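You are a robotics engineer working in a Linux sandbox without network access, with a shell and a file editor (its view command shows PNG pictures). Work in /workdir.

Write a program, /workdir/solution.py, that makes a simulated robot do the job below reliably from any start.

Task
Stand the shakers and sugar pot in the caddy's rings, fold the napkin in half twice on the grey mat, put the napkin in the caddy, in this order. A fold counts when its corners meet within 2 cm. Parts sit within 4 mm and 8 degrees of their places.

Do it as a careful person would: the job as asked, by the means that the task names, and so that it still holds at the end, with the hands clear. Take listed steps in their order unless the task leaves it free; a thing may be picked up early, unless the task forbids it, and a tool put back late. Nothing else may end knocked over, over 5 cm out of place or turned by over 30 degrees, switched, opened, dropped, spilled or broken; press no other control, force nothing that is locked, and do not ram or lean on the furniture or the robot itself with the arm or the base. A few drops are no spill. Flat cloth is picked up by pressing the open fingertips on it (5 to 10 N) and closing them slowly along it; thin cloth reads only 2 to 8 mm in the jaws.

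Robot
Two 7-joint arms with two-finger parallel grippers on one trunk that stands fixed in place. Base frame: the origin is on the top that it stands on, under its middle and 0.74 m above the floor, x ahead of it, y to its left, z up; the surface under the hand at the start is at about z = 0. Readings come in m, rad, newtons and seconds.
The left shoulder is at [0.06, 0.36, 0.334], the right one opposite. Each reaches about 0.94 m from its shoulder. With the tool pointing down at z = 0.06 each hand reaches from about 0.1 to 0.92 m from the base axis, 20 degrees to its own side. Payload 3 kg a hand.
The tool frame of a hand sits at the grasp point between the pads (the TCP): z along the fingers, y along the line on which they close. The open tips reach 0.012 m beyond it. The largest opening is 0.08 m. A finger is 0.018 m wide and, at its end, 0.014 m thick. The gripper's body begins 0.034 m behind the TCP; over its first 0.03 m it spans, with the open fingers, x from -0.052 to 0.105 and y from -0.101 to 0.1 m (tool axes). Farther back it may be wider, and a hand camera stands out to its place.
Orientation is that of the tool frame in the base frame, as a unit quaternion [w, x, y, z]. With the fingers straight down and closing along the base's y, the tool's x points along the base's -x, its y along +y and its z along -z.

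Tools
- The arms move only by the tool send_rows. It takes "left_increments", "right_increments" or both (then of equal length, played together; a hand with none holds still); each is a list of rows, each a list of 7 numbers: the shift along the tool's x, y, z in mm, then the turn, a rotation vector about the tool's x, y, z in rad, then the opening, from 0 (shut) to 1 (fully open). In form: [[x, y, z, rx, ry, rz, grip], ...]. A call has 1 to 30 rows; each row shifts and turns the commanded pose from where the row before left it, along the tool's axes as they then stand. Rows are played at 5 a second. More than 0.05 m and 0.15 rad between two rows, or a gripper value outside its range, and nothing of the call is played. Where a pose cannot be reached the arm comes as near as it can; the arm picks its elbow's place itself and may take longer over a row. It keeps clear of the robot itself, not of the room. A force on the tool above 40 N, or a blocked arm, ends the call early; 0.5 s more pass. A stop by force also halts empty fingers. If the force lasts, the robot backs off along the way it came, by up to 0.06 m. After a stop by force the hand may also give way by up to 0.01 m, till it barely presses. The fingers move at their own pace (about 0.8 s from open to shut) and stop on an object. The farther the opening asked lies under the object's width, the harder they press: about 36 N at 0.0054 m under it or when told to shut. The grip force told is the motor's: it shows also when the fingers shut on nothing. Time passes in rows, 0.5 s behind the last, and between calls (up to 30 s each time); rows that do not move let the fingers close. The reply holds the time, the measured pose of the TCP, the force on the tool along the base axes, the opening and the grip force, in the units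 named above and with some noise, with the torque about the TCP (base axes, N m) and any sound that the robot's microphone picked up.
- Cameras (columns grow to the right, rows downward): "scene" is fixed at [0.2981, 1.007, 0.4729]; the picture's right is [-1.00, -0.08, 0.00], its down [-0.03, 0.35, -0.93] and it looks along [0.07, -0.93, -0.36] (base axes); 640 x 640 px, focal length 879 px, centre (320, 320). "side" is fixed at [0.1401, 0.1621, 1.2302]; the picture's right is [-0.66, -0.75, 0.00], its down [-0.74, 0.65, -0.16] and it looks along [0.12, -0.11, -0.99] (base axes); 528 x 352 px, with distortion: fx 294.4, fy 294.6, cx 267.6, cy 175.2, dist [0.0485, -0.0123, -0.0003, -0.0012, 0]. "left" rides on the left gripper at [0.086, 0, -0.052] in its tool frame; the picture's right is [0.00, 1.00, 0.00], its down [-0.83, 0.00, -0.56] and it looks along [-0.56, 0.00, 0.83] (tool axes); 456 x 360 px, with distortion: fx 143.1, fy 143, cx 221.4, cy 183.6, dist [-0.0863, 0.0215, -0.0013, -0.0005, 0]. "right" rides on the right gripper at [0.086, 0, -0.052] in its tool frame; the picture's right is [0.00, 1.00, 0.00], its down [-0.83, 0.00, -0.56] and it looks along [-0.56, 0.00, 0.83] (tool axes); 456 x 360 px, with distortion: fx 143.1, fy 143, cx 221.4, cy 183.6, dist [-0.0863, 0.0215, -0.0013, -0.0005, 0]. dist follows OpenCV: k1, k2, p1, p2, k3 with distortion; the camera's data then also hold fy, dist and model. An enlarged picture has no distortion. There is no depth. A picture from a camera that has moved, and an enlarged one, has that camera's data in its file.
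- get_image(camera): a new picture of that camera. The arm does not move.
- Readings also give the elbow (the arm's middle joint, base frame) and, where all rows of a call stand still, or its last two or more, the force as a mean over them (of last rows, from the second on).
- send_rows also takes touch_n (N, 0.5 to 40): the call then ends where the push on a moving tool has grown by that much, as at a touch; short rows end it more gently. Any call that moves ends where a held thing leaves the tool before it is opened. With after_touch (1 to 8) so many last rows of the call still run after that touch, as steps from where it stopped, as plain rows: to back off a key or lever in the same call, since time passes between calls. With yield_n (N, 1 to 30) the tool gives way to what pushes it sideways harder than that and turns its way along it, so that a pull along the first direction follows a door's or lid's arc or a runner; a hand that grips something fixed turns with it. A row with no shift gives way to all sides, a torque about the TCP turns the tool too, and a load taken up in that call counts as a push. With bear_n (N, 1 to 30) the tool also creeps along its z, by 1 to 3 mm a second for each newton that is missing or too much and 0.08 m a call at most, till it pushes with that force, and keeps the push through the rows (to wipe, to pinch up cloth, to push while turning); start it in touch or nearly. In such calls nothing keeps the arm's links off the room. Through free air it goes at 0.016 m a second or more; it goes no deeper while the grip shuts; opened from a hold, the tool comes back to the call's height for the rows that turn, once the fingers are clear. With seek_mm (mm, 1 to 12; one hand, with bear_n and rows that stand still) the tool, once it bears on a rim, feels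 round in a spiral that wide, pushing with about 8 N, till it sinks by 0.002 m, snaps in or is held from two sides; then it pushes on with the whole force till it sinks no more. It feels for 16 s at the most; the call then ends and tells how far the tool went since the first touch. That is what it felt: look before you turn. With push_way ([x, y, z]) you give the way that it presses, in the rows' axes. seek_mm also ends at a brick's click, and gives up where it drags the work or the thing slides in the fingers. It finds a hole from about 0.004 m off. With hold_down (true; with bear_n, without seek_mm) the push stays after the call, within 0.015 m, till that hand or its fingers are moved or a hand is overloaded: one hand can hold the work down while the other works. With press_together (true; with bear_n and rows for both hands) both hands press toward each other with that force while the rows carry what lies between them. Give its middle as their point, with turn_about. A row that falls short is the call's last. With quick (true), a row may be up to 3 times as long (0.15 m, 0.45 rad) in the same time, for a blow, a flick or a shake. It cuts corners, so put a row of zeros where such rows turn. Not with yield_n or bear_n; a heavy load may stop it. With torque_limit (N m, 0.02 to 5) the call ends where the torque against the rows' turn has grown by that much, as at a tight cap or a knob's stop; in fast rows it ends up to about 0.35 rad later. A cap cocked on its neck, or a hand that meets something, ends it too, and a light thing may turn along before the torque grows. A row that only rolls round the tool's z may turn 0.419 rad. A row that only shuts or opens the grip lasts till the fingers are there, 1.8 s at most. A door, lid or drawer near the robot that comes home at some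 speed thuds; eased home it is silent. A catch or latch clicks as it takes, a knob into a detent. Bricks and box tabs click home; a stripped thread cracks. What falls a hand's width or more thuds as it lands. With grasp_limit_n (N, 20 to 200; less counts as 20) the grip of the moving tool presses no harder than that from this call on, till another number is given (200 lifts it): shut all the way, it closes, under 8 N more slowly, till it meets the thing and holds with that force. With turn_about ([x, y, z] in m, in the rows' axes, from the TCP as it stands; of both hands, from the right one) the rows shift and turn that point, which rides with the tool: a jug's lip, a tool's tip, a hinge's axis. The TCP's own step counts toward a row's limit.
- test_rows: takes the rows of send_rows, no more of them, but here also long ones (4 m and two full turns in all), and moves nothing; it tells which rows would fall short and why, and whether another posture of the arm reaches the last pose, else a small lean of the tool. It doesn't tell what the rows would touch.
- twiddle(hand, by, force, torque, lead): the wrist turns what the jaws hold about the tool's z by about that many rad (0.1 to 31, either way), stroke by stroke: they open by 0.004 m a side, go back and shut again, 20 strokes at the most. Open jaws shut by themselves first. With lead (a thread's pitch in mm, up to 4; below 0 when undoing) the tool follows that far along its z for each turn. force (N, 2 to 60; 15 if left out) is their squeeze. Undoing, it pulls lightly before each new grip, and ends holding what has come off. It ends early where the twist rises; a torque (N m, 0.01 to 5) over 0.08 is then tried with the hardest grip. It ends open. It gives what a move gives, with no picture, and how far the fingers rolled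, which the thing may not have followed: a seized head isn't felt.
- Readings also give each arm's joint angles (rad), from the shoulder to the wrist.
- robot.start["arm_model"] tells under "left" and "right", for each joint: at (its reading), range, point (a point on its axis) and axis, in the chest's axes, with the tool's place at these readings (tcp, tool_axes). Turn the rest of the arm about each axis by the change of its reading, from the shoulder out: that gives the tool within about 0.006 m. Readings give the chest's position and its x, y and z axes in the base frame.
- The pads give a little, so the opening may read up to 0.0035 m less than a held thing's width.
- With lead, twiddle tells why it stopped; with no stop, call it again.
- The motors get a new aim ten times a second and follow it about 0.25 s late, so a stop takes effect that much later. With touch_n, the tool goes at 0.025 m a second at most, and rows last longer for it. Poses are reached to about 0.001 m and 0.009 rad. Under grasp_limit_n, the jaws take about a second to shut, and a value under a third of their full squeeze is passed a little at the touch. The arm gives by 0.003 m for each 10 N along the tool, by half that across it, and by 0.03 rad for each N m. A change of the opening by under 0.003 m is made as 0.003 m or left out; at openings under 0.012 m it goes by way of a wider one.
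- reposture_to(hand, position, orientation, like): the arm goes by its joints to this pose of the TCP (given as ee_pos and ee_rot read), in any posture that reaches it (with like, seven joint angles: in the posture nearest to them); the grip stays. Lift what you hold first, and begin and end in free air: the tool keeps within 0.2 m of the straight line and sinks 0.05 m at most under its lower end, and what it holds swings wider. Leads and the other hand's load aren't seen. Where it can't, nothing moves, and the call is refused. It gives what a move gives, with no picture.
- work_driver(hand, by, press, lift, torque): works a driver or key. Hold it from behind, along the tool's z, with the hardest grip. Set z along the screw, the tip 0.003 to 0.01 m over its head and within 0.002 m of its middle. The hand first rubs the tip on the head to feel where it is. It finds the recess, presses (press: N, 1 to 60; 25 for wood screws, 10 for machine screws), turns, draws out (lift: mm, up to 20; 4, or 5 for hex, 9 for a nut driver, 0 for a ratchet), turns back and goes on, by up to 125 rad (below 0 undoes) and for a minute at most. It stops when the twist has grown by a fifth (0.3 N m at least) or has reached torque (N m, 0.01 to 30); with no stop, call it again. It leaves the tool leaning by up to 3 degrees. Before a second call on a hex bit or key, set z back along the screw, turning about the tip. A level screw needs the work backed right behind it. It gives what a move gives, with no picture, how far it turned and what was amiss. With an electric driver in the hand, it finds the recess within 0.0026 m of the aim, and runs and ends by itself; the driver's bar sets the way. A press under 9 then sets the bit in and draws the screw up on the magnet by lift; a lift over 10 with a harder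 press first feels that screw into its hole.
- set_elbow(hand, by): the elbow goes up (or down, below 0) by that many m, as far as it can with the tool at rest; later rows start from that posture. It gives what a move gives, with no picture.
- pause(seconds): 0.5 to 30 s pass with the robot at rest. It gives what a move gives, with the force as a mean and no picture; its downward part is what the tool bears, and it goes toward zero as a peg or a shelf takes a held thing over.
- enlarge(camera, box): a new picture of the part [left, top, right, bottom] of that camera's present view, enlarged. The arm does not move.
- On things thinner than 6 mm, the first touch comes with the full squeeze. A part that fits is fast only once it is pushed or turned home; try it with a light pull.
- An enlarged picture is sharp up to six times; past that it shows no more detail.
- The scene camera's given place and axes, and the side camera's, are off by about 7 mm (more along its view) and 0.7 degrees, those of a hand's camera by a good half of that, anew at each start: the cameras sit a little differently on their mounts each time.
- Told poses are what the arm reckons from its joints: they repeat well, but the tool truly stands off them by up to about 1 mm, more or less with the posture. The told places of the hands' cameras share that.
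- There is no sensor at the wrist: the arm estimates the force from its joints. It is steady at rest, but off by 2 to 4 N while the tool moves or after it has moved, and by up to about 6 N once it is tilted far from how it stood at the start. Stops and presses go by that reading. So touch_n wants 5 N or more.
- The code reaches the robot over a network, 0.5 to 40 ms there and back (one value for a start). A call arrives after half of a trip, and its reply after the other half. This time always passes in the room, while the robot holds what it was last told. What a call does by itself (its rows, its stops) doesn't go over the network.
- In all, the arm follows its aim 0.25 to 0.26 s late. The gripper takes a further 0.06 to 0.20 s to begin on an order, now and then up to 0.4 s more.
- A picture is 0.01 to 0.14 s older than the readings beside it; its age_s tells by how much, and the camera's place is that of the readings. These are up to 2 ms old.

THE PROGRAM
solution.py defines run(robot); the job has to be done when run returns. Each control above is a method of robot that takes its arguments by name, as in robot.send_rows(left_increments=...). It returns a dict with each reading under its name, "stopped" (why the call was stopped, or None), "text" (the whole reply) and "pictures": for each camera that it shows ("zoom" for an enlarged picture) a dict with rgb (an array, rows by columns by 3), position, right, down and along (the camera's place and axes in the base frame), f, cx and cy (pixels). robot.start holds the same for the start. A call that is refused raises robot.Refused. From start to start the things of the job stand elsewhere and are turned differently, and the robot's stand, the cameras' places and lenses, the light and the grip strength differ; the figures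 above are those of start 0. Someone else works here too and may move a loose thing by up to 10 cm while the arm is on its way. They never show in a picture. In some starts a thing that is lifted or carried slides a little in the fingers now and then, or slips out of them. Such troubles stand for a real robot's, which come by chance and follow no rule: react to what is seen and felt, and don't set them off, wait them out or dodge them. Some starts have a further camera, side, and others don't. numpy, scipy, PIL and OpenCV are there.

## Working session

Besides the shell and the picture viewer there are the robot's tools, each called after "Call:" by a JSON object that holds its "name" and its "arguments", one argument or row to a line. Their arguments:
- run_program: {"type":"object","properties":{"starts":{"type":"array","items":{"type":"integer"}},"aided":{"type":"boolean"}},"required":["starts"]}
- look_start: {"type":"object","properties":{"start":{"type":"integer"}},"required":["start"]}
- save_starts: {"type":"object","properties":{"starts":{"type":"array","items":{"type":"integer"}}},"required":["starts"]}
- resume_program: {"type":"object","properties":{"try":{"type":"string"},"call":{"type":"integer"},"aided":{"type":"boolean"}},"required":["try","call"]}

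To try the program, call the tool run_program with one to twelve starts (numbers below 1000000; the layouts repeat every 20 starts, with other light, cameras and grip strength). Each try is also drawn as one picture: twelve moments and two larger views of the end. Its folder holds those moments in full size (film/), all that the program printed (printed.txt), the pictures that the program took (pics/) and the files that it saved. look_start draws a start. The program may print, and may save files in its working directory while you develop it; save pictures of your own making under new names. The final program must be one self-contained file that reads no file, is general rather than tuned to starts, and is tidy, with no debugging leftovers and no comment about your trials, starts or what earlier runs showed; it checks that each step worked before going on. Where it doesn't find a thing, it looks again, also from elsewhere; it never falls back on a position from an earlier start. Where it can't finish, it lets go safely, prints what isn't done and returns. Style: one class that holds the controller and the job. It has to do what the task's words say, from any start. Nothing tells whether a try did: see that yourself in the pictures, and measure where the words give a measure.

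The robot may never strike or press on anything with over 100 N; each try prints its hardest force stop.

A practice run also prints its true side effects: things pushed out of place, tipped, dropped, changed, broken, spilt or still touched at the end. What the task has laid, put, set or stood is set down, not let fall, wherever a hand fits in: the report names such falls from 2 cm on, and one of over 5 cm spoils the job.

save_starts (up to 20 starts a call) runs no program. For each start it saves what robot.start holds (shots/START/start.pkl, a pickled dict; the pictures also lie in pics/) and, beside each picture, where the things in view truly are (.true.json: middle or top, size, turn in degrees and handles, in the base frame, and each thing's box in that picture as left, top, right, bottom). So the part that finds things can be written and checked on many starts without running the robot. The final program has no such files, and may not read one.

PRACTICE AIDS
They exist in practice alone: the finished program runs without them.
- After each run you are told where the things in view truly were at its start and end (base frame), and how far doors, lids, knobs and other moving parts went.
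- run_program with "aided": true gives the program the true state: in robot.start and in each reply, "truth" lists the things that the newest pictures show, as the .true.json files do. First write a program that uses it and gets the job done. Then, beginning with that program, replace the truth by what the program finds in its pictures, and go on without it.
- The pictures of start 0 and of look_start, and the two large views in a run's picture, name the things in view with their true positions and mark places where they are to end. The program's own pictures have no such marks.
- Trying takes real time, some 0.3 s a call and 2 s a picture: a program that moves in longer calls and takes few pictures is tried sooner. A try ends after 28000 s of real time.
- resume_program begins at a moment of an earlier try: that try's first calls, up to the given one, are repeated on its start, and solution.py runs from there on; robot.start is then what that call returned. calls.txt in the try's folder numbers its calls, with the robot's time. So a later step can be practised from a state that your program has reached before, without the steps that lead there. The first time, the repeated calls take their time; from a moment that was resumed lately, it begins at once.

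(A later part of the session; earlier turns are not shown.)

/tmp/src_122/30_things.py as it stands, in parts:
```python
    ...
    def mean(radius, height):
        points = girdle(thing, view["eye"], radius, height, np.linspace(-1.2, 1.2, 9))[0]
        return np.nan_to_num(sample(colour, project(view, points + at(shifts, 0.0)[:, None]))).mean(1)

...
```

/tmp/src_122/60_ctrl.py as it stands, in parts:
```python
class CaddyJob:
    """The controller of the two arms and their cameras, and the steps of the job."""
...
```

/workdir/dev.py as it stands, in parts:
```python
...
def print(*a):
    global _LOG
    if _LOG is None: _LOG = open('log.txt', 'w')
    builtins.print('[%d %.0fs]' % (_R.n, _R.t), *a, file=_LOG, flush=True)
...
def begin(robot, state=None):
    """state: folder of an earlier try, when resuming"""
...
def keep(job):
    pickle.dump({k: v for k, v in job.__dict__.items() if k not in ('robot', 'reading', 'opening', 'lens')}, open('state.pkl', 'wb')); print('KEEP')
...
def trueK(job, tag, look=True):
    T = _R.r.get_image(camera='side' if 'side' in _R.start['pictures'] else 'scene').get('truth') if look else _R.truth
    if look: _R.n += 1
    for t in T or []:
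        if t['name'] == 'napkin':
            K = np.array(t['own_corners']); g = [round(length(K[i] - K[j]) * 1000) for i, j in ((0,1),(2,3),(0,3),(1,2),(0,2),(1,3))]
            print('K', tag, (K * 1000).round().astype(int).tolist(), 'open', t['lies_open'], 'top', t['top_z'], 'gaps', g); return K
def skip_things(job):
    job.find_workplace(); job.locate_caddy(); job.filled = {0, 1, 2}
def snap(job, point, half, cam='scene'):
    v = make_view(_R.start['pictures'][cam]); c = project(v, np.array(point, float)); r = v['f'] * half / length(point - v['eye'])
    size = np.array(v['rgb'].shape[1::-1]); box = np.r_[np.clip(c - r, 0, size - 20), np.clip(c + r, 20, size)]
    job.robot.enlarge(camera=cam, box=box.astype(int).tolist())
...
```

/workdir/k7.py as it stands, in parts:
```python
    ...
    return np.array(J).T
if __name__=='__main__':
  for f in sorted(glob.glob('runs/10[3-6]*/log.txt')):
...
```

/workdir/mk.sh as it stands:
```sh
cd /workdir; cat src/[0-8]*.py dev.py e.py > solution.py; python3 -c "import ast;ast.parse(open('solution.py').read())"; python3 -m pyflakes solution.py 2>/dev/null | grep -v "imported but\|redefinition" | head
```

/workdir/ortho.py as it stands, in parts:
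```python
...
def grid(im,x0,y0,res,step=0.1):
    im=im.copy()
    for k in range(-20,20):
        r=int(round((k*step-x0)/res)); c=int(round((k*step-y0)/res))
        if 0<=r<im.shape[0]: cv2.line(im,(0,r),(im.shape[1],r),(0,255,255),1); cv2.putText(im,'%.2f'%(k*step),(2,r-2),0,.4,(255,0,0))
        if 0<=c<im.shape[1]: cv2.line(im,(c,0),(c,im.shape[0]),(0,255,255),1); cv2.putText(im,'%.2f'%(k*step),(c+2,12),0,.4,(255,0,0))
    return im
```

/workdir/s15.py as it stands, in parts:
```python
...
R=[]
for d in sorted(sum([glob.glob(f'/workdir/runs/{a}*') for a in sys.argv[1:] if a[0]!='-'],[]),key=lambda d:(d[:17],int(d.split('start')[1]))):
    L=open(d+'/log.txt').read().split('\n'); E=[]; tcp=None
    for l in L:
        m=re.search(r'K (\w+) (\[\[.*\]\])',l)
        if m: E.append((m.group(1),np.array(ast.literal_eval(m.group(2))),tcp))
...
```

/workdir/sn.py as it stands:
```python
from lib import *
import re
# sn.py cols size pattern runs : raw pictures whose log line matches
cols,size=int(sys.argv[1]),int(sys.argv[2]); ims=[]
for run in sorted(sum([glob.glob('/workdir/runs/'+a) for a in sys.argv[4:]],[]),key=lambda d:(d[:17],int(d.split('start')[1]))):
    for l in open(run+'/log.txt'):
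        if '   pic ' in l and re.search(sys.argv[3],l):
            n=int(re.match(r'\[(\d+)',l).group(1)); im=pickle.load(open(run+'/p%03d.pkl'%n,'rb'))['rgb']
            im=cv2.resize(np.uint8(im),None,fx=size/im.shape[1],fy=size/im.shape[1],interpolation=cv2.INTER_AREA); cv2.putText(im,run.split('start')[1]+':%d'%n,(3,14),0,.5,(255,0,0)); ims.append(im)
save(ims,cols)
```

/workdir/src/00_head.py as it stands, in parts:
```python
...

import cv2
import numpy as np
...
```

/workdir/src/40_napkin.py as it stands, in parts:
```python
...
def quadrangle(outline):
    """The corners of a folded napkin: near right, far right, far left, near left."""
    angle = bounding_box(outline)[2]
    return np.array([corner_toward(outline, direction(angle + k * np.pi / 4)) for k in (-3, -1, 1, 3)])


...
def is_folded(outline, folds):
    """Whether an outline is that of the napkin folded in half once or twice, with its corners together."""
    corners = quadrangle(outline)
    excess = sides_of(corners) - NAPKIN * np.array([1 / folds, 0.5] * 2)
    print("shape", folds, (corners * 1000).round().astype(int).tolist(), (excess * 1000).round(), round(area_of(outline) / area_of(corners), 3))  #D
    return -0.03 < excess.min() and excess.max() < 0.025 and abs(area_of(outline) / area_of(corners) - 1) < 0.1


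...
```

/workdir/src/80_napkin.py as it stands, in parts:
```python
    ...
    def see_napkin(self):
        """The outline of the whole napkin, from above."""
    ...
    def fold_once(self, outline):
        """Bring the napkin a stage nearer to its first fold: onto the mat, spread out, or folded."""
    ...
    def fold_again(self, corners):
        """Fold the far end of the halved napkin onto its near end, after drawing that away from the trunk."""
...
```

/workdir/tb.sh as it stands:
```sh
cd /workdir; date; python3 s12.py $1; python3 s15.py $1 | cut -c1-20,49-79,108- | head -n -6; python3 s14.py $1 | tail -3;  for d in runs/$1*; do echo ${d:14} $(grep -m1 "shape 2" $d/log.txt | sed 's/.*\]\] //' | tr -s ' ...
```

```bash
cd /workdir && cat > s16.py <<'EOF'
# s16.py runs: pass rates by several criteria (fold 1, mat, tray)
import sys,glob,re,ast,numpy as np
def load(d):
    L=open(d+'/log.txt').read().split('\n'); E=[]; tcp=None
    for l in L:
        m=re.search(r'K (\w+) (\[\[.*\]\])',l)
        if m: E.append((m.group(1),np.array(ast.literal_eval(m.group(2))),tcp))
        elif '] tcp ' in l: tcp=np.array(ast.literal_eval(l.split('tcp ')[1]))*1000
    tags=[e[0] for e in E]
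    if 'seen1' not in tags or 'seen2' not in tags: return None
    i=len(tags)-1-tags[::-1].index('seen1'); h=max(j for j in range(i) if tags[j]=='held'); K,T=E[h][1:]
    B=np.argmin(np.linalg.norm(K-T[0],axis=1)); C=np.argmin(np.linalg.norm(K-T[1],axis=1)); A,D=sorted(set(range(4))-{B,C},key=lambda j:E[i][1][j,0])[:2]
    return [(t,K[[A,B,C,D]]) for t,K,_ in E[i:]]
def crit(K):
    pw=lambda K:np.linalg.norm(K[:,None]-K,axis=2)
    return pw(K).max(),pw(K[:,:2]).max(),max(pw(K)[i,(i+1)%4] for i in range(4)),np.linalg.norm(K-K.mean(0),axis=1).max()
if __name__=='__main__':
  for a in sys.argv[1:]:
    R=[];X=[]
    for d in glob.glob(f'/workdir/runs/{a}*'):
        E=load(d)
        if not E: continue
        S=[K for t,K in E if t=='seen2']; K=E[0][1]
        R.append([max(np.linalg.norm(K[0]-K[1]),np.linalg.norm(K[2]-K[3])),*crit(S[0]),*crit(S[-1])]); X.append([(k[1:]-k[0]).ravel() for k in (S[0],S[-1])])
    R=np.array(R); X=np.array(X); print(a,len(R),'pass F1 | mat 3d xy ring centre | tray', (R<=20).sum(0), 'median',np.median(R,0).round())
    ok=np.abs(X).max((1,2))<50; print('  mean',X[ok].mean(0).round().astype(int).tolist(),'\n  std ',X[ok].std(0).round().astype(int).tolist())
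EOF
python3 s16.py 125 131 132 133 '13[1-3]'
```

```text
125 7 pass F1 | mat 3d xy ring centre | tray [7 6 6 6 6 3 3 3 6] median [17. 18. 16. 16. 10. 22. 22. 22. 15.]
  mean [[-13, -4, 0, -11, 0, 1, -4, 1, 10], [-16, 0, 0, -16, 6, 1, -11, 7, 8]] 
  std  [[2, 2, 0, 4, 4, 1, 5, 5, 3], [4, 3, 0, 6, 8, 1, 9, 11, 4]]
131 12 pass F1 | mat 3d xy ring centre | tray [11  8 10 11 11  8 10  9 12] median [15. 17. 14. 15. 11. 18. 16. 16. 10.]
  mean [[-10, -6, 0, -8, -4, 4, 1, -7, 10], [-13, 2, 0, -13, 4, 4, -6, 4, 9]] 
  std  [[2, 2, 0, 8, 6, 4, 4, 2, 5], [2, 4, 0, 7, 7, 4, 5, 6, 5]]
132 12 pass F1 | mat 3d xy ring centre | tray [11  5  7  7 11  3  6  5 12] median [15. 23. 19. 18. 12. 24. 21. 20. 14.]
  mean [[-10, -5, 0, -3, -2, 3, 8, -6, 13], [-14, 5, 1, -8, 10, 2, 0, 9, 12]] 
  std  [[3, 3, 1, 5, 8, 4, 7, 5, 1], [3, 5, 1, 7, 9, 3, 8, 7, 2]]
133 12 pass F1 | mat 3d xy ring centre | tray [ 9  5  7  9 11  4  7  8 11] median [16. 22. 18. 19. 13. 21. 20. 18. 12.]
  mean [[-10, -3, 0, -7, -5, 2, 2, -7, 13], [-12, 1, 0, -8, -1, 1, 0, -1, 9]] 
  std  [[2, 4, 0, 8, 9, 4, 6, 6, 3], [2, 5, 3, 6, 10, 7, 10, 11, 6]]
13[1-3] 36 pass F1 | mat 3d xy ring centre | tray [31 18 24 27 33 15 23 22 35] median [15. 20. 17. 17. 12. 20. 19. 18. 12.]
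  mean [[-10, -5, 0, -6, -4, 3, 4, -7, 12], [-13, 3, 0, -10, 5, 2, -2, 4, 10]] 
  std  [[2, 3, 1, 8, 8, 4, 7, 5, 4], [3, 5, 2, 7, 10, 5, 8, 9, 5]]
```

```bash
cd /workdir && cat > s17.py <<'EOF'
# s17.py runs: best shifts of the upper half (dx,dy), by pass rate
from s16 import *
from itertools import product
S=[]
for a in sys.argv[1:]:
    for d in glob.glob(f'/workdir/runs/{a}*'):
        E=load(d)
        if E: T=[K for t,K in E if t=='seen2']; S.append((T[0],T[-1]))
S=np.float32(S); out=[]
soft=lambda x:1/(1+np.exp(np.clip((x-20.3)/1.5,-30,30)))
for dx,dy,ds,dk in product(range(-10,5,2),range(-6,7,2),(-4,-2,0,2,4),(-4,-2,0,2,4)):
    X=S.copy(); X[:,:,2:]+=[dx,dy,0]; X[:,:,1]+=[ds,dk,0]; X[:,:,2]+=[-ds,dk,0]
    d3=np.linalg.norm(X[:,:,None]-X[:,:,:,None],axis=-1).max((2,3)); d2=np.linalg.norm((X[:,:,None]-X[:,:,:,None])[...,:2],axis=-1).max((2,3))
    r=[soft(d3.max(1)).mean(),soft(d2.max(1)).mean(),*soft(d3).mean(0),*soft(d2).mean(0)]
    out.append((r[0]+r[1],dx,dy,ds,dk,np.round(r,2).tolist()))
out.sort(reverse=True)
for o in out[:5]+[o for o in out if o[3]==0 and o[4]==0][:3]+[o for o in out if o[1:5]==(0,0,0,0)]: print(o[1:])
EOF
python3 s17.py '13[1-3]'; echo; python3 s17.py 131 133
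```

```text
(0, -2, 2, 0, [0.41999998688697815, 0.550000011920929, 0.5, 0.5, 0.6800000071525574, 0.6200000047683716])
(0, 0, 2, 0, [0.41999998688697815, 0.550000011920929, 0.5299999713897705, 0.4699999988079071, 0.699999988079071, 0.6100000143051147])
(0, 0, 2, -2, [0.4099999964237213, 0.550000011920929, 0.5199999809265137, 0.46000000834465027, 0.6899999976158142, 0.5899999737739563])
(0, -2, 2, -2, [0.4099999964237213, 0.5400000214576721, 0.49000000953674316, 0.47999998927116394, 0.6600000262260437, 0.6000000238418579])
(-2, -2, 0, 0, [0.4099999964237213, 0.550000011920929, 0.5199999809265137, 0.47999998927116394, 0.6899999976158142, 0.6000000238418579])
(-2, -2, 0, 0, [0.4099999964237213, 0.550000011920929, 0.5199999809265137, 0.47999998927116394, 0.6899999976158142, 0.6000000238418579])
(-2, 0, 0, 0, [0.4099999964237213, 0.550000011920929, 0.5400000214576721, 0.46000000834465027, 0.7099999785423279, 0.5899999737739563])
(-4, -2, 0, 0, [0.4000000059604645, 0.5400000214576721, 0.5400000214576721, 0.4399999976158142, 0.6800000071525574, 0.5699999928474426])
(0, 0, 0, 0, [0.3799999952316284, 0.5299999713897705, 0.5, 0.4699999988079071, 0.6899999976158142, 0.5899999737739563])

(0, -2, 2, 0, [0.47999998927116394, 0.6200000047683716, 0.5400000214576721, 0.550000011920929, 0.7200000286102295, 0.6600000262260437])
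(2, -2, 4, 0, [0.4699999988079071, 0.6200000047683716, 0.5099999904632568, 0.5400000214576721, 0.699999988079071, 0.6700000166893005])
(2, 0, 4, -2, [0.46000000834465027, 0.6200000047683716, 0.5400000214576721, 0.5299999713897705, 0.7200000286102295, 0.6600000262260437])
(2, 0, 2, 0, [0.46000000834465027, 0.6200000047683716, 0.5400000214576721, 0.550000011920929, 0.7400000095367432, 0.6899999976158142])
(0, 0, 2, -2, [0.46000000834465027, 0.6100000143051147, 0.5699999928474426, 0.5299999713897705, 0.7300000190734863, 0.6499999761581421])
(-2, -2, 0, 0, [0.46000000834465027, 0.6000000238418579, 0.550000011920929, 0.5299999713897705, 0.7099999785423279, 0.6399999856948853])
(0, 0, 0, 0, [0.4399999976158142, 0.6000000238418579, 0.550000011920929, 0.5400000214576721, 0.75, 0.6600000262260437])
(-2, 0, 0, 0, [0.44999998807907104, 0.5899999737739563, 0.5799999833106995, 0.5199999809265137, 0.7300000190734863, 0.6399999856948853])
(0, 0, 0, 0, [0.4399999976158142, 0.6000000238418579, 0.550000011920929, 0.5400000214576721, 0.75, 0.6600000262260437])
```

```bash
cd /workdir && cat > s18.py <<'EOF'
from s16 import *
import matplotlib; matplotlib.use('Agg'); import matplotlib.pyplot as plt
R=[];N=[]
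for a in sys.argv[1:]:
    for d in sorted(glob.glob(f'/workdir/runs/{a}*')):
        E=load(d)
        if not E: continue
        g=lambda t,k=0:[K for tt,K in E if tt==t][k]
        s1,h,m,l,s2,tr=g('seen1'),g('held'),g('mid'),g('laid'),g('seen2'),g('seen2',-1)
        if np.ptp(s2,axis=0).max()>50: continue
        R.append(np.r_[(s1[2]-s1[3])[:2],(s2[2]-s2[3])[:2],(s2[3]-s2[0])[:2],(l[0]-m[0])[:2],(s2[0]-l[0])[:2],(s2[1]-s2[0])[:2],(tr[3]-tr[0]-s2[3]+s2[0])[:2],(l[2]-l[3]),s2[3,2]]); N.append(d[15:17]+'.'+d[23:])
R=np.array(R); names='cd0x cd0y cdx cdy dax day slx sly enx eny bax bay trx try lx ly lz dz'.split()
pairs=[('cd0x','cdx'),('cd0y','cdy'),('cdx','cdy'),('slx','dax'),('slx','cdx'),('dax','day'),('cdx','dax'),('cdy','try')]
fig,ax=plt.subplots(2,4,figsize=(20,10))
for (p,q),A in zip(pairs,ax.ravel()):
    x,y=R[:,names.index(p)],R[:,names.index(q)]; A.scatter(x,y,c=[int(n[:2]) for n in N]); A.set_xlabel(p); A.set_ylabel(q); A.grid()
    for n,u,v in zip(N,x,y): A.text(u,v,n,fontsize=7)
plt.tight_layout(); plt.savefig('v/m.png',dpi=80)
EOF
python3 s18.py 125 '13[1-3]' 2>&1 | tail -3
```

```text
    import matplotlib; matplotlib.use('Agg'); import matplotlib.pyplot as plt
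    ^^^^^^^^^^^^^^^^^
ModuleNotFoundError: No module named 'matplotlib'
```

```bash
cd /workdir && python3 - <<'EOF'
s=open('s18.py').read()
s=s.replace("import matplotlib; matplotlib.use('Agg'); import matplotlib.pyplot as plt","import cv2")
s=s[:s.index('fig,ax')]+'''ims=[]
for p,q in pairs:
    im=np.full((400,400,3),255,np.uint8); x,y=R[:,names.index(p)],R[:,names.index(q)]; px=lambda u,v:(int(200+u*7),int(200-v*7))
    for t in range(-30,31,10): cv2.line(im,px(t,-30),px(t,30),(200,200,200) if t else (0,0,0)); cv2.line(im,px(-30,t),px(30,t),(200,200,200) if t else (0,0,0))
    for n,u,v in zip(N,x,y): cv2.putText(im,n[3:],px(u-.7,v-.6),0,.35,{'25':(0,0,0),'31':(0,0,255),'32':(0,160,0),'33':(255,0,0)}.get(n[:2],(200,0,200)))
    cv2.putText(im,p+' -> '+q+' r=%.2f'%np.corrcoef(x,y)[0,1],(5,14),0,.5,(0,0,0)); ims.append(im)
cv2.imwrite('v/m.png',np.vstack([np.hstack(ims[:4]),np.hstack(ims[4:])]))
'''
open('s18.py','w').write(s)
EOF
python3 s18.py 125 '13[1-3]' 2>&1 | tail -3
```

```text
(no output)
```

View /workdir/v/m.png

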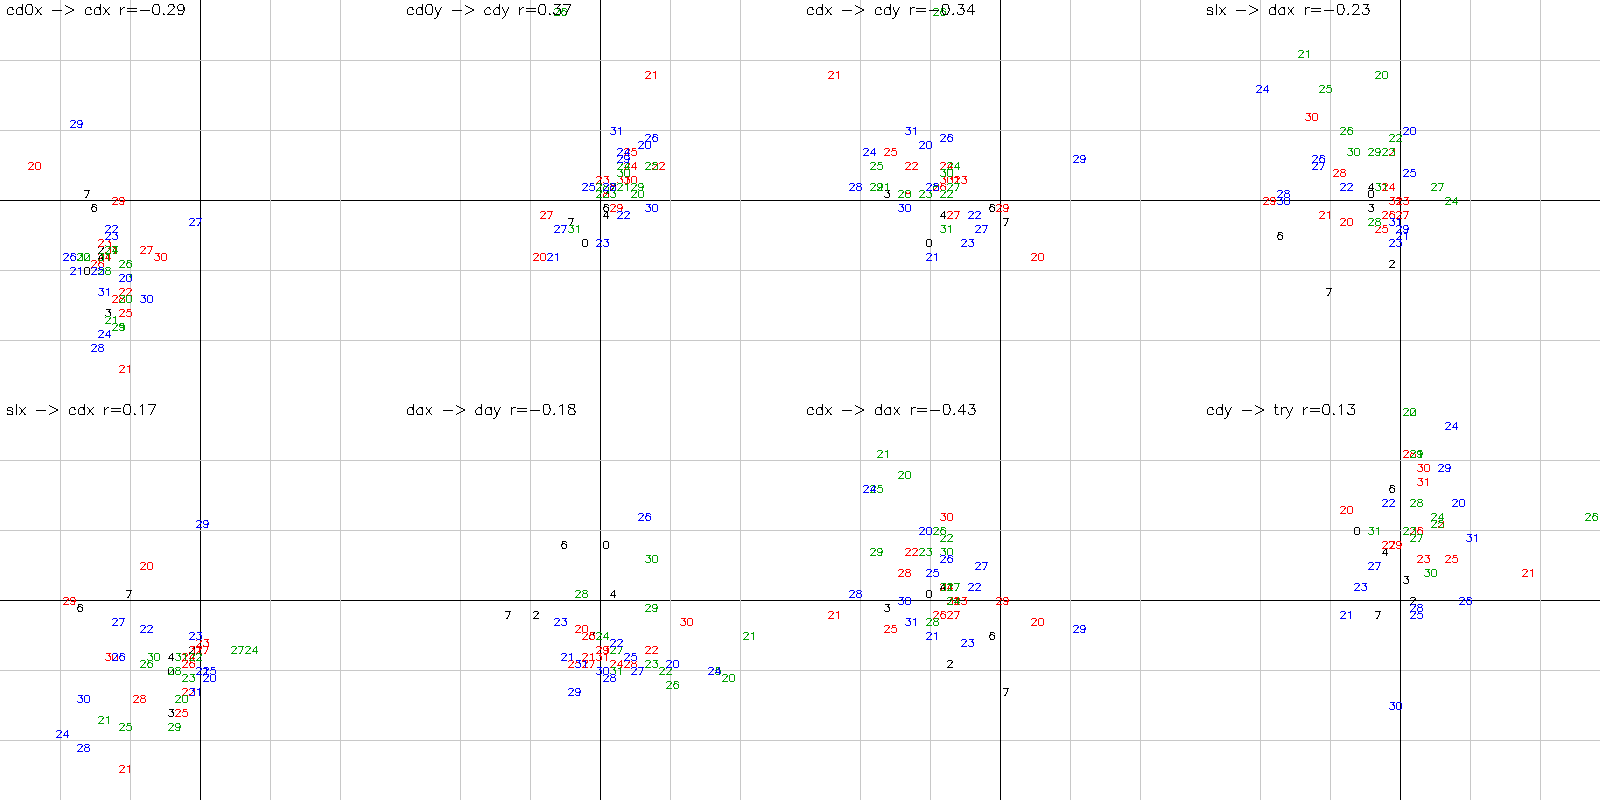

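```bash
cd /workdir && cat > e.py <<'EOF'
def until(job, folds):
    for _ in range(7):
        job.last = o = job.see_napkin()
        if job.folds == folds: keep(job); return
        if job.folds: is_folded(o, 1); job.film = True; job.fold_again(quadrangle(o)); job.film = False
        else: job.fold_once(o)
_carry = CaddyJob.carry
def carry(self, grips, stations, step=0.015):
    if not getattr(self, 'film', 0) or len(self.held) < 2 or len(stations) == 2: return _carry(self, grips, stations, step)
    for part in ([stations[:2], stations[2:]] if len(stations) == 4 else [stations[:1], stations[1:2], stations[2:4], stations[4:]]):
        _carry(self, grips, part, step); snap(self, (0.525, -0.13, 0.06), 0.115); trueK(self, 'st', False)
CaddyJob.carry = carry
@guarded
def run(robot):
    job = begin(robot)
    skip_things(job); until(job, 2); is_folded(job.last, 2); o = job.last; snap(job, (0.525, -0.13, 0.06), 0.115)
EOF
sh mk.sh
```

```text
(no output)
```

Call:
{"name": "run_program", "arguments": {
  "starts": [20,21,24,25,28,29,30,23],
  "aided": true
}}

```text
start 20: the program ran to its end; ended at 194 s after 102 calls; force stops 0; side effects: none; picture: runs/134_start20/film.png
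truly, at the start (base frame, m): shaker middle [0.137, 0.21, 0.037], turned 102.0 degrees; shaker middle [0.464, 0.287, 0.037], turned 108.0 degrees; sugar pot middle [0.249, 0.316, 0.037], turned 91.0 degrees; napkin middle [0.276, 0.108, 0.014], its own corners [[0.219, 0.187, 0.001], [0.19, 0.031, 0.001], [0.351, 0.022, 0.001], [0.353, 0.205, 0.001]], 30% lying open; grey mat top [0.4, -0.285, 0.0], turned 90.0 degrees; caddy top [0.575, 0.125, 0.005], turned 90.0 degrees; caddy middle [0.544, 0.125, 0.013], turned 90.0 degrees
truly, at the end (base frame, m): shaker middle [0.137, 0.21, 0.037], turned 102.0 degrees; shaker middle [0.464, 0.287, 0.037], turned 108.0 degrees; sugar pot middle [0.249, 0.316, 0.037], turned 91.0 degrees; napkin middle [0.499, -0.187, 0.004], its own corners [[0.421, -0.274, 0.002], [0.427, -0.266, 0.001], [0.423, -0.273, 0.014], [0.416, -0.27, 0.002]], 27% lying open; grey mat top [0.4, -0.285, 0.0], turned 90.0 degrees; caddy top [0.575, 0.125, 0.005], turned 90.0 degrees

start 21: the program ran to its end; ended at 172 s after 95 calls; force stops 0; side effects: none; picture: runs/134_start21/film.png
truly, at the start (base frame, m): shaker middle [0.232, 0.28, 0.037], turned 112.0 degrees; shaker middle [0.421, 0.312, 0.037], turned 122.0 degrees; sugar pot middle [0.34, 0.346, 0.037], turned 117.0 degrees; napkin middle [0.276, 0.108, 0.014], its own corners [[0.219, 0.187, 0.001], [0.19, 0.031, 0.001], [0.351, 0.022, 0.001], [0.353, 0.205, 0.001]], 30% lying open; grey mat top [0.4, -0.285, 0.0], turned 90.0 degrees; caddy top [0.575, 0.125, 0.005], turned 90.0 degrees; caddy middle [0.544, 0.125, 0.013], turned 90.0 degrees
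truly, at the end (base frame, m): shaker middle [0.232, 0.28, 0.037], turned 112.0 degrees; shaker middle [0.421, 0.312, 0.037], turned 122.0 degrees; sugar pot middle [0.34, 0.346, 0.037], turned 117.0 degrees; napkin middle [0.511, -0.199, 0.004], its own corners [[0.429, -0.285, 0.002], [0.437, -0.277, 0.001], [0.441, -0.285, 0.014], [0.435, -0.288, 0.002]], 27% lying open; grey mat top [0.4, -0.285, 0.0], turned 90.0 degrees; caddy top [0.575, 0.125, 0.005], turned 90.0 degrees

start 24: the program ran to its end; ended at 189 s after 103 calls; force stops 0; side effects: none; picture: runs/134_start24/film.png
truly, at the start (base frame, m): shaker middle [0.144, 0.21, 0.037], turned 123.0 degrees; shaker middle [0.272, 0.238, 0.037], turned 83.0 degrees; sugar pot middle [0.324, 0.335, 0.037], turned 128.0 degrees; napkin middle [0.276, 0.108, 0.014], its own corners [[0.219, 0.187, 0.001], [0.19, 0.031, 0.001], [0.351, 0.022, 0.001], [0.353, 0.205, 0.001]], 30% lying open; grey mat top [0.4, -0.285, 0.0], turned 90.0 degrees; caddy top [0.575, 0.125, 0.005], turned 90.0 degrees; caddy middle [0.544, 0.125, 0.013], turned 90.0 degrees
truly, at the end (base frame, m): shaker middle [0.144, 0.21, 0.037], turned 123.0 degrees; shaker middle [0.272, 0.238, 0.037], turned 83.0 degrees; sugar pot middle [0.324, 0.335, 0.037], turned 128.0 degrees; napkin middle [0.5, -0.207, 0.003], its own corners [[0.42, -0.292, 0.001], [0.43, -0.286, 0.001], [0.427, -0.292, 0.014], [0.421, -0.293, 0.002]], 27% lying open; grey mat top [0.4, -0.285, 0.0], turned 90.0 degrees; caddy top [0.575, 0.125, 0.005], turned 90.0 degrees

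start 25: the program ran to its end; ended at 177 s after 98 calls; force stops 0; side effects: none; picture: runs/134_start25/film.png
truly, at the start (base frame, m): shaker middle [0.239, 0.242, 0.037], turned 112.0 degrees; shaker middle [0.349, 0.246, 0.037], turned 105.0 degrees; sugar pot middle [0.331, 0.344, 0.037], turned 70.0 degrees; napkin middle [0.276, 0.108, 0.014], its own corners [[0.219, 0.187, 0.001], [0.19, 0.031, 0.001], [0.351, 0.022, 0.001], [0.353, 0.205, 0.001]], 30% lying open; grey mat top [0.4, -0.285, 0.0], turned 90.0 degrees; caddy top [0.575, 0.125, 0.005], turned 90.0 degrees; caddy middle [0.544, 0.125, 0.013], turned 90.0 degrees
truly, at the end (base frame, m): shaker middle [0.239, 0.242, 0.037], turned 112.0 degrees; shaker middle [0.349, 0.246, 0.037], turned 105.0 degrees; sugar pot middle [0.331, 0.344, 0.037], turned 70.0 degrees; napkin middle [0.507, -0.242, 0.004], its own corners [[0.413, -0.314, 0.001], [0.425, -0.312, 0.001], [0.433, -0.317, 0.014], [0.418, -0.316, 0.002]], 28% lying open; grey mat top [0.4, -0.285, 0.0], turned 90.0 degrees; caddy top [0.575, 0.125, 0.005], turned 90.0 degrees; folded purple t-shirt middle [0.541, -0.694, 0.052], turned -90.0 degrees
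EXC Refused: it found no way there; nothing moved

start 28: the program ran to its end; ended at 171 s after 97 calls; force stops 0; side effects: none; picture: runs/134_start28/film.png
truly, at the start (base frame, m): shaker middle [0.129, 0.158, 0.037], turned 82.0 degrees; shaker middle [0.293, 0.255, 0.037], turned 126.0 degrees; sugar pot middle [0.411, 0.356, 0.037], turned 107.0 degrees; napkin middle [0.276, 0.108, 0.014], its own corners [[0.219, 0.187, 0.001], [0.19, 0.031, 0.001], [0.351, 0.022, 0.001], [0.353, 0.205, 0.001]], 30% lying open; grey mat top [0.4, -0.285, 0.0], turned 90.0 degrees; caddy top [0.575, 0.125, 0.005], turned 90.0 degrees; caddy middle [0.544, 0.125, 0.013], turned 90.0 degrees
truly, at the end (base frame, m): shaker middle [0.129, 0.158, 0.037], turned 82.0 degrees; shaker middle [0.293, 0.255, 0.037], turned 126.0 degrees; sugar pot middle [0.411, 0.356, 0.037], turned 107.0 degrees; napkin middle [0.505, -0.206, 0.004], its own corners [[0.43, -0.294, 0.001], [0.444, -0.304, 0.001], [0.428, -0.288, 0.003], [0.429, -0.283, 0.002]], 28% lying open; grey mat top [0.4, -0.285, 0.0], turned 90.0 degrees; caddy top [0.575, 0.125, 0.005], turned 90.0 degrees

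start 29: the program ran to its end; ended at 187 s after 102 calls; force stops 0; side effects: none; picture: runs/134_start29/film.png
truly, at the start (base frame, m): shaker middle [0.17, 0.244, 0.037], turned 77.0 degrees; shaker middle [0.234, 0.257, 0.037], turned 87.0 degrees; sugar pot middle [0.266, 0.326, 0.037], turned 115.0 degrees; napkin middle [0.276, 0.108, 0.014], its own corners [[0.219, 0.187, 0.001], [0.19, 0.031, 0.001], [0.351, 0.022, 0.001], [0.353, 0.205, 0.001]], 30% lying open; grey mat top [0.4, -0.285, 0.0], turned 90.0 degrees; caddy top [0.575, 0.125, 0.005], turned 90.0 degrees; caddy middle [0.544, 0.125, 0.013], turned 90.0 degrees
truly, at the end (base frame, m): shaker middle [0.17, 0.244, 0.037], turned 77.0 degrees; shaker middle [0.234, 0.257, 0.037], turned 87.0 degrees; sugar pot middle [0.266, 0.326, 0.037], turned 115.0 degrees; napkin middle [0.505, -0.197, 0.004], its own corners [[0.424, -0.282, 0.001], [0.433, -0.277, 0.001], [0.439, -0.286, 0.016], [0.427, -0.285, 0.002]], 28% lying open; grey mat top [0.4, -0.285, 0.0], turned 90.0 degrees; caddy top [0.575, 0.125, 0.005], turned 90.0 degrees

start 30: the program ran to its end; ended at 191 s after 103 calls; force stops 0; side effects: none; picture: runs/134_start30/film.png
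truly, at the start (base frame, m): shaker middle [0.123, 0.161, 0.037], turned 78.0 degrees; shaker middle [0.362, 0.247, 0.037], turned 99.0 degrees; sugar pot middle [0.377, 0.341, 0.037], turned 104.0 degrees; napkin middle [0.276, 0.108, 0.014], its own corners [[0.219, 0.187, 0.001], [0.19, 0.031, 0.001], [0.351, 0.022, 0.001], [0.353, 0.205, 0.001]], 30% lying open; grey mat top [0.4, -0.285, 0.0], turned 90.0 degrees; caddy top [0.575, 0.125, 0.005], turned 90.0 degrees; caddy middle [0.544, 0.125, 0.013], turned 90.0 degrees
truly, at the end (base frame, m): shaker middle [0.123, 0.161, 0.037], turned 78.0 degrees; shaker middle [0.362, 0.247, 0.037], turned 99.0 degrees; sugar pot middle [0.377, 0.341, 0.037], turned 104.0 degrees; napkin middle [0.506, -0.229, 0.004], its own corners [[0.421, -0.313, 0.001], [0.433, -0.31, 0.001], [0.447, -0.312, 0.013], [0.431, -0.309, 0.003]], 28% lying open; grey mat top [0.4, -0.285, 0.0], turned 90.0 degrees; caddy top [0.575, 0.125, 0.005], turned 90.0 degrees

start 23: the program ran to its end; ended at 192 s after 103 calls; force stops 0; side effects: none; picture: runs/134_start23/film.png
truly, at the start (base frame, m): shaker middle [0.132, 0.166, 0.037], turned 78.0 degrees; shaker middle [0.346, 0.255, 0.037], turned 122.0 degrees; sugar pot middle [0.369, 0.358, 0.037], turned 122.0 degrees; napkin middle [0.276, 0.108, 0.014], its own corners [[0.219, 0.187, 0.001], [0.19, 0.031, 0.001], [0.351, 0.022, 0.001], [0.353, 0.205, 0.001]], 30% lying open; grey mat top [0.4, -0.285, 0.0], turned 90.0 degrees; caddy top [0.575, 0.125, 0.005], turned 90.0 degrees; caddy middle [0.544, 0.125, 0.013], turned 90.0 degrees
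truly, at the end (base frame, m): shaker middle [0.132, 0.166, 0.037], turned 78.0 degrees; shaker middle [0.346, 0.255, 0.037], turned 122.0 degrees; sugar pot middle [0.369, 0.358, 0.037], turned 122.0 degrees; napkin middle [0.497, -0.205, 0.004], its own corners [[0.42, -0.294, 0.002], [0.427, -0.282, 0.001], [0.432, -0.293, 0.015], [0.422, -0.295, 0.003]], 28% lying open; grey mat top [0.4, -0.285, 0.0], turned 90.0 degrees; caddy top [0.575, 0.125, 0.005], turned 90.0 degrees
```

```bash
cd /workdir && python3 s12.py 134; python3 s14.py 134; python3 sn.py 7 280 'pic scene' '134_*'
```

```text
20 n3 F1 12,12 |(-6 -8 1)(-11 -4 1)(-4 -7 13) 15
21 n2 F1 13,11 |(-8 -8 1)(-2 -11 1)(4 -8 13) 16
23 n3 F1 14,15 |(-7 -12 1)(-5 -13 2)(5 -11 14) 18
24 n3 F1 14,15 |(-10 -6 0)(-9 -7 1)(-3 -6 13) 14
25 n3 F1 12,14
28 n2 F1 22,22 |(-14 10 0)(-15 21 1)(-16 16 2) 25
29 n3 F1 12,13 |(-9 -5 0)(-6 -8 1)(6 -9 15) 21
30 n3 F1 10,16 |(-12 -3 0)(-2 1 2)(14 -2 12) 28
134 20 ( -8   7) (  2   4) (  7   4) (  1  -3) (  0   0) (  4   1) (  0   1) (  7  -2) (-11  -4) ( -4  -7)
134 21 ( -6   2) (  4   8) (  6   3) ( -1  -4) (  1  -1) (  7  -1) ( 12 -10) ( 18  -7) ( -2 -11) (  4  -8)
134 23 (-14   2) (  0   5) (  6   6) (  0  -5) (  0  -3) (  4   4) (  5  -6) ( 15  -4) ( -5 -13) (  5 -11)
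134 24 (-12   3) (  2   4) (  9   3) ( -1  -1) (  0  -4) (  3   2) (  3  -6) (  9  -5) ( -9  -7) ( -3  -6)
134 28 (-16  10) (  4   5) ( 16 -19) (  2  -5) (  0   0) (  6   1) (  7   3) (  6  -2) (-15  21) (-16  16)
134 29 ( -9   4) (  2   3) (  8   2) (  0  -3) ( -2   1) (  6   1) (  6  -4) ( 18  -5) ( -6  -8) (  6  -9)
134 30 ( -9  11) (  3   3) ( 11   0) (  0  -3) (-15  -2) (  1   4) ( -5   3) ( 11   0) ( -2   1) ( 14  -2)
        C-aim     D-aim     Amid-P    Bmid-P   dA laid   dA end    C-P       D-P       C-A       D-A
mean   (-11   6) (  2   5) (  9   0) (  0  -3) ( -2  -1) (  4   2) (  4  -3) ( 12  -4) ( -7  -3) (  1  -4)
std    (  3   3) (  1   2) (  3   8) (  1   1) (  5   2) (  2   2) (  5   5) (  5   2) (  4  11) (  9   9)
```

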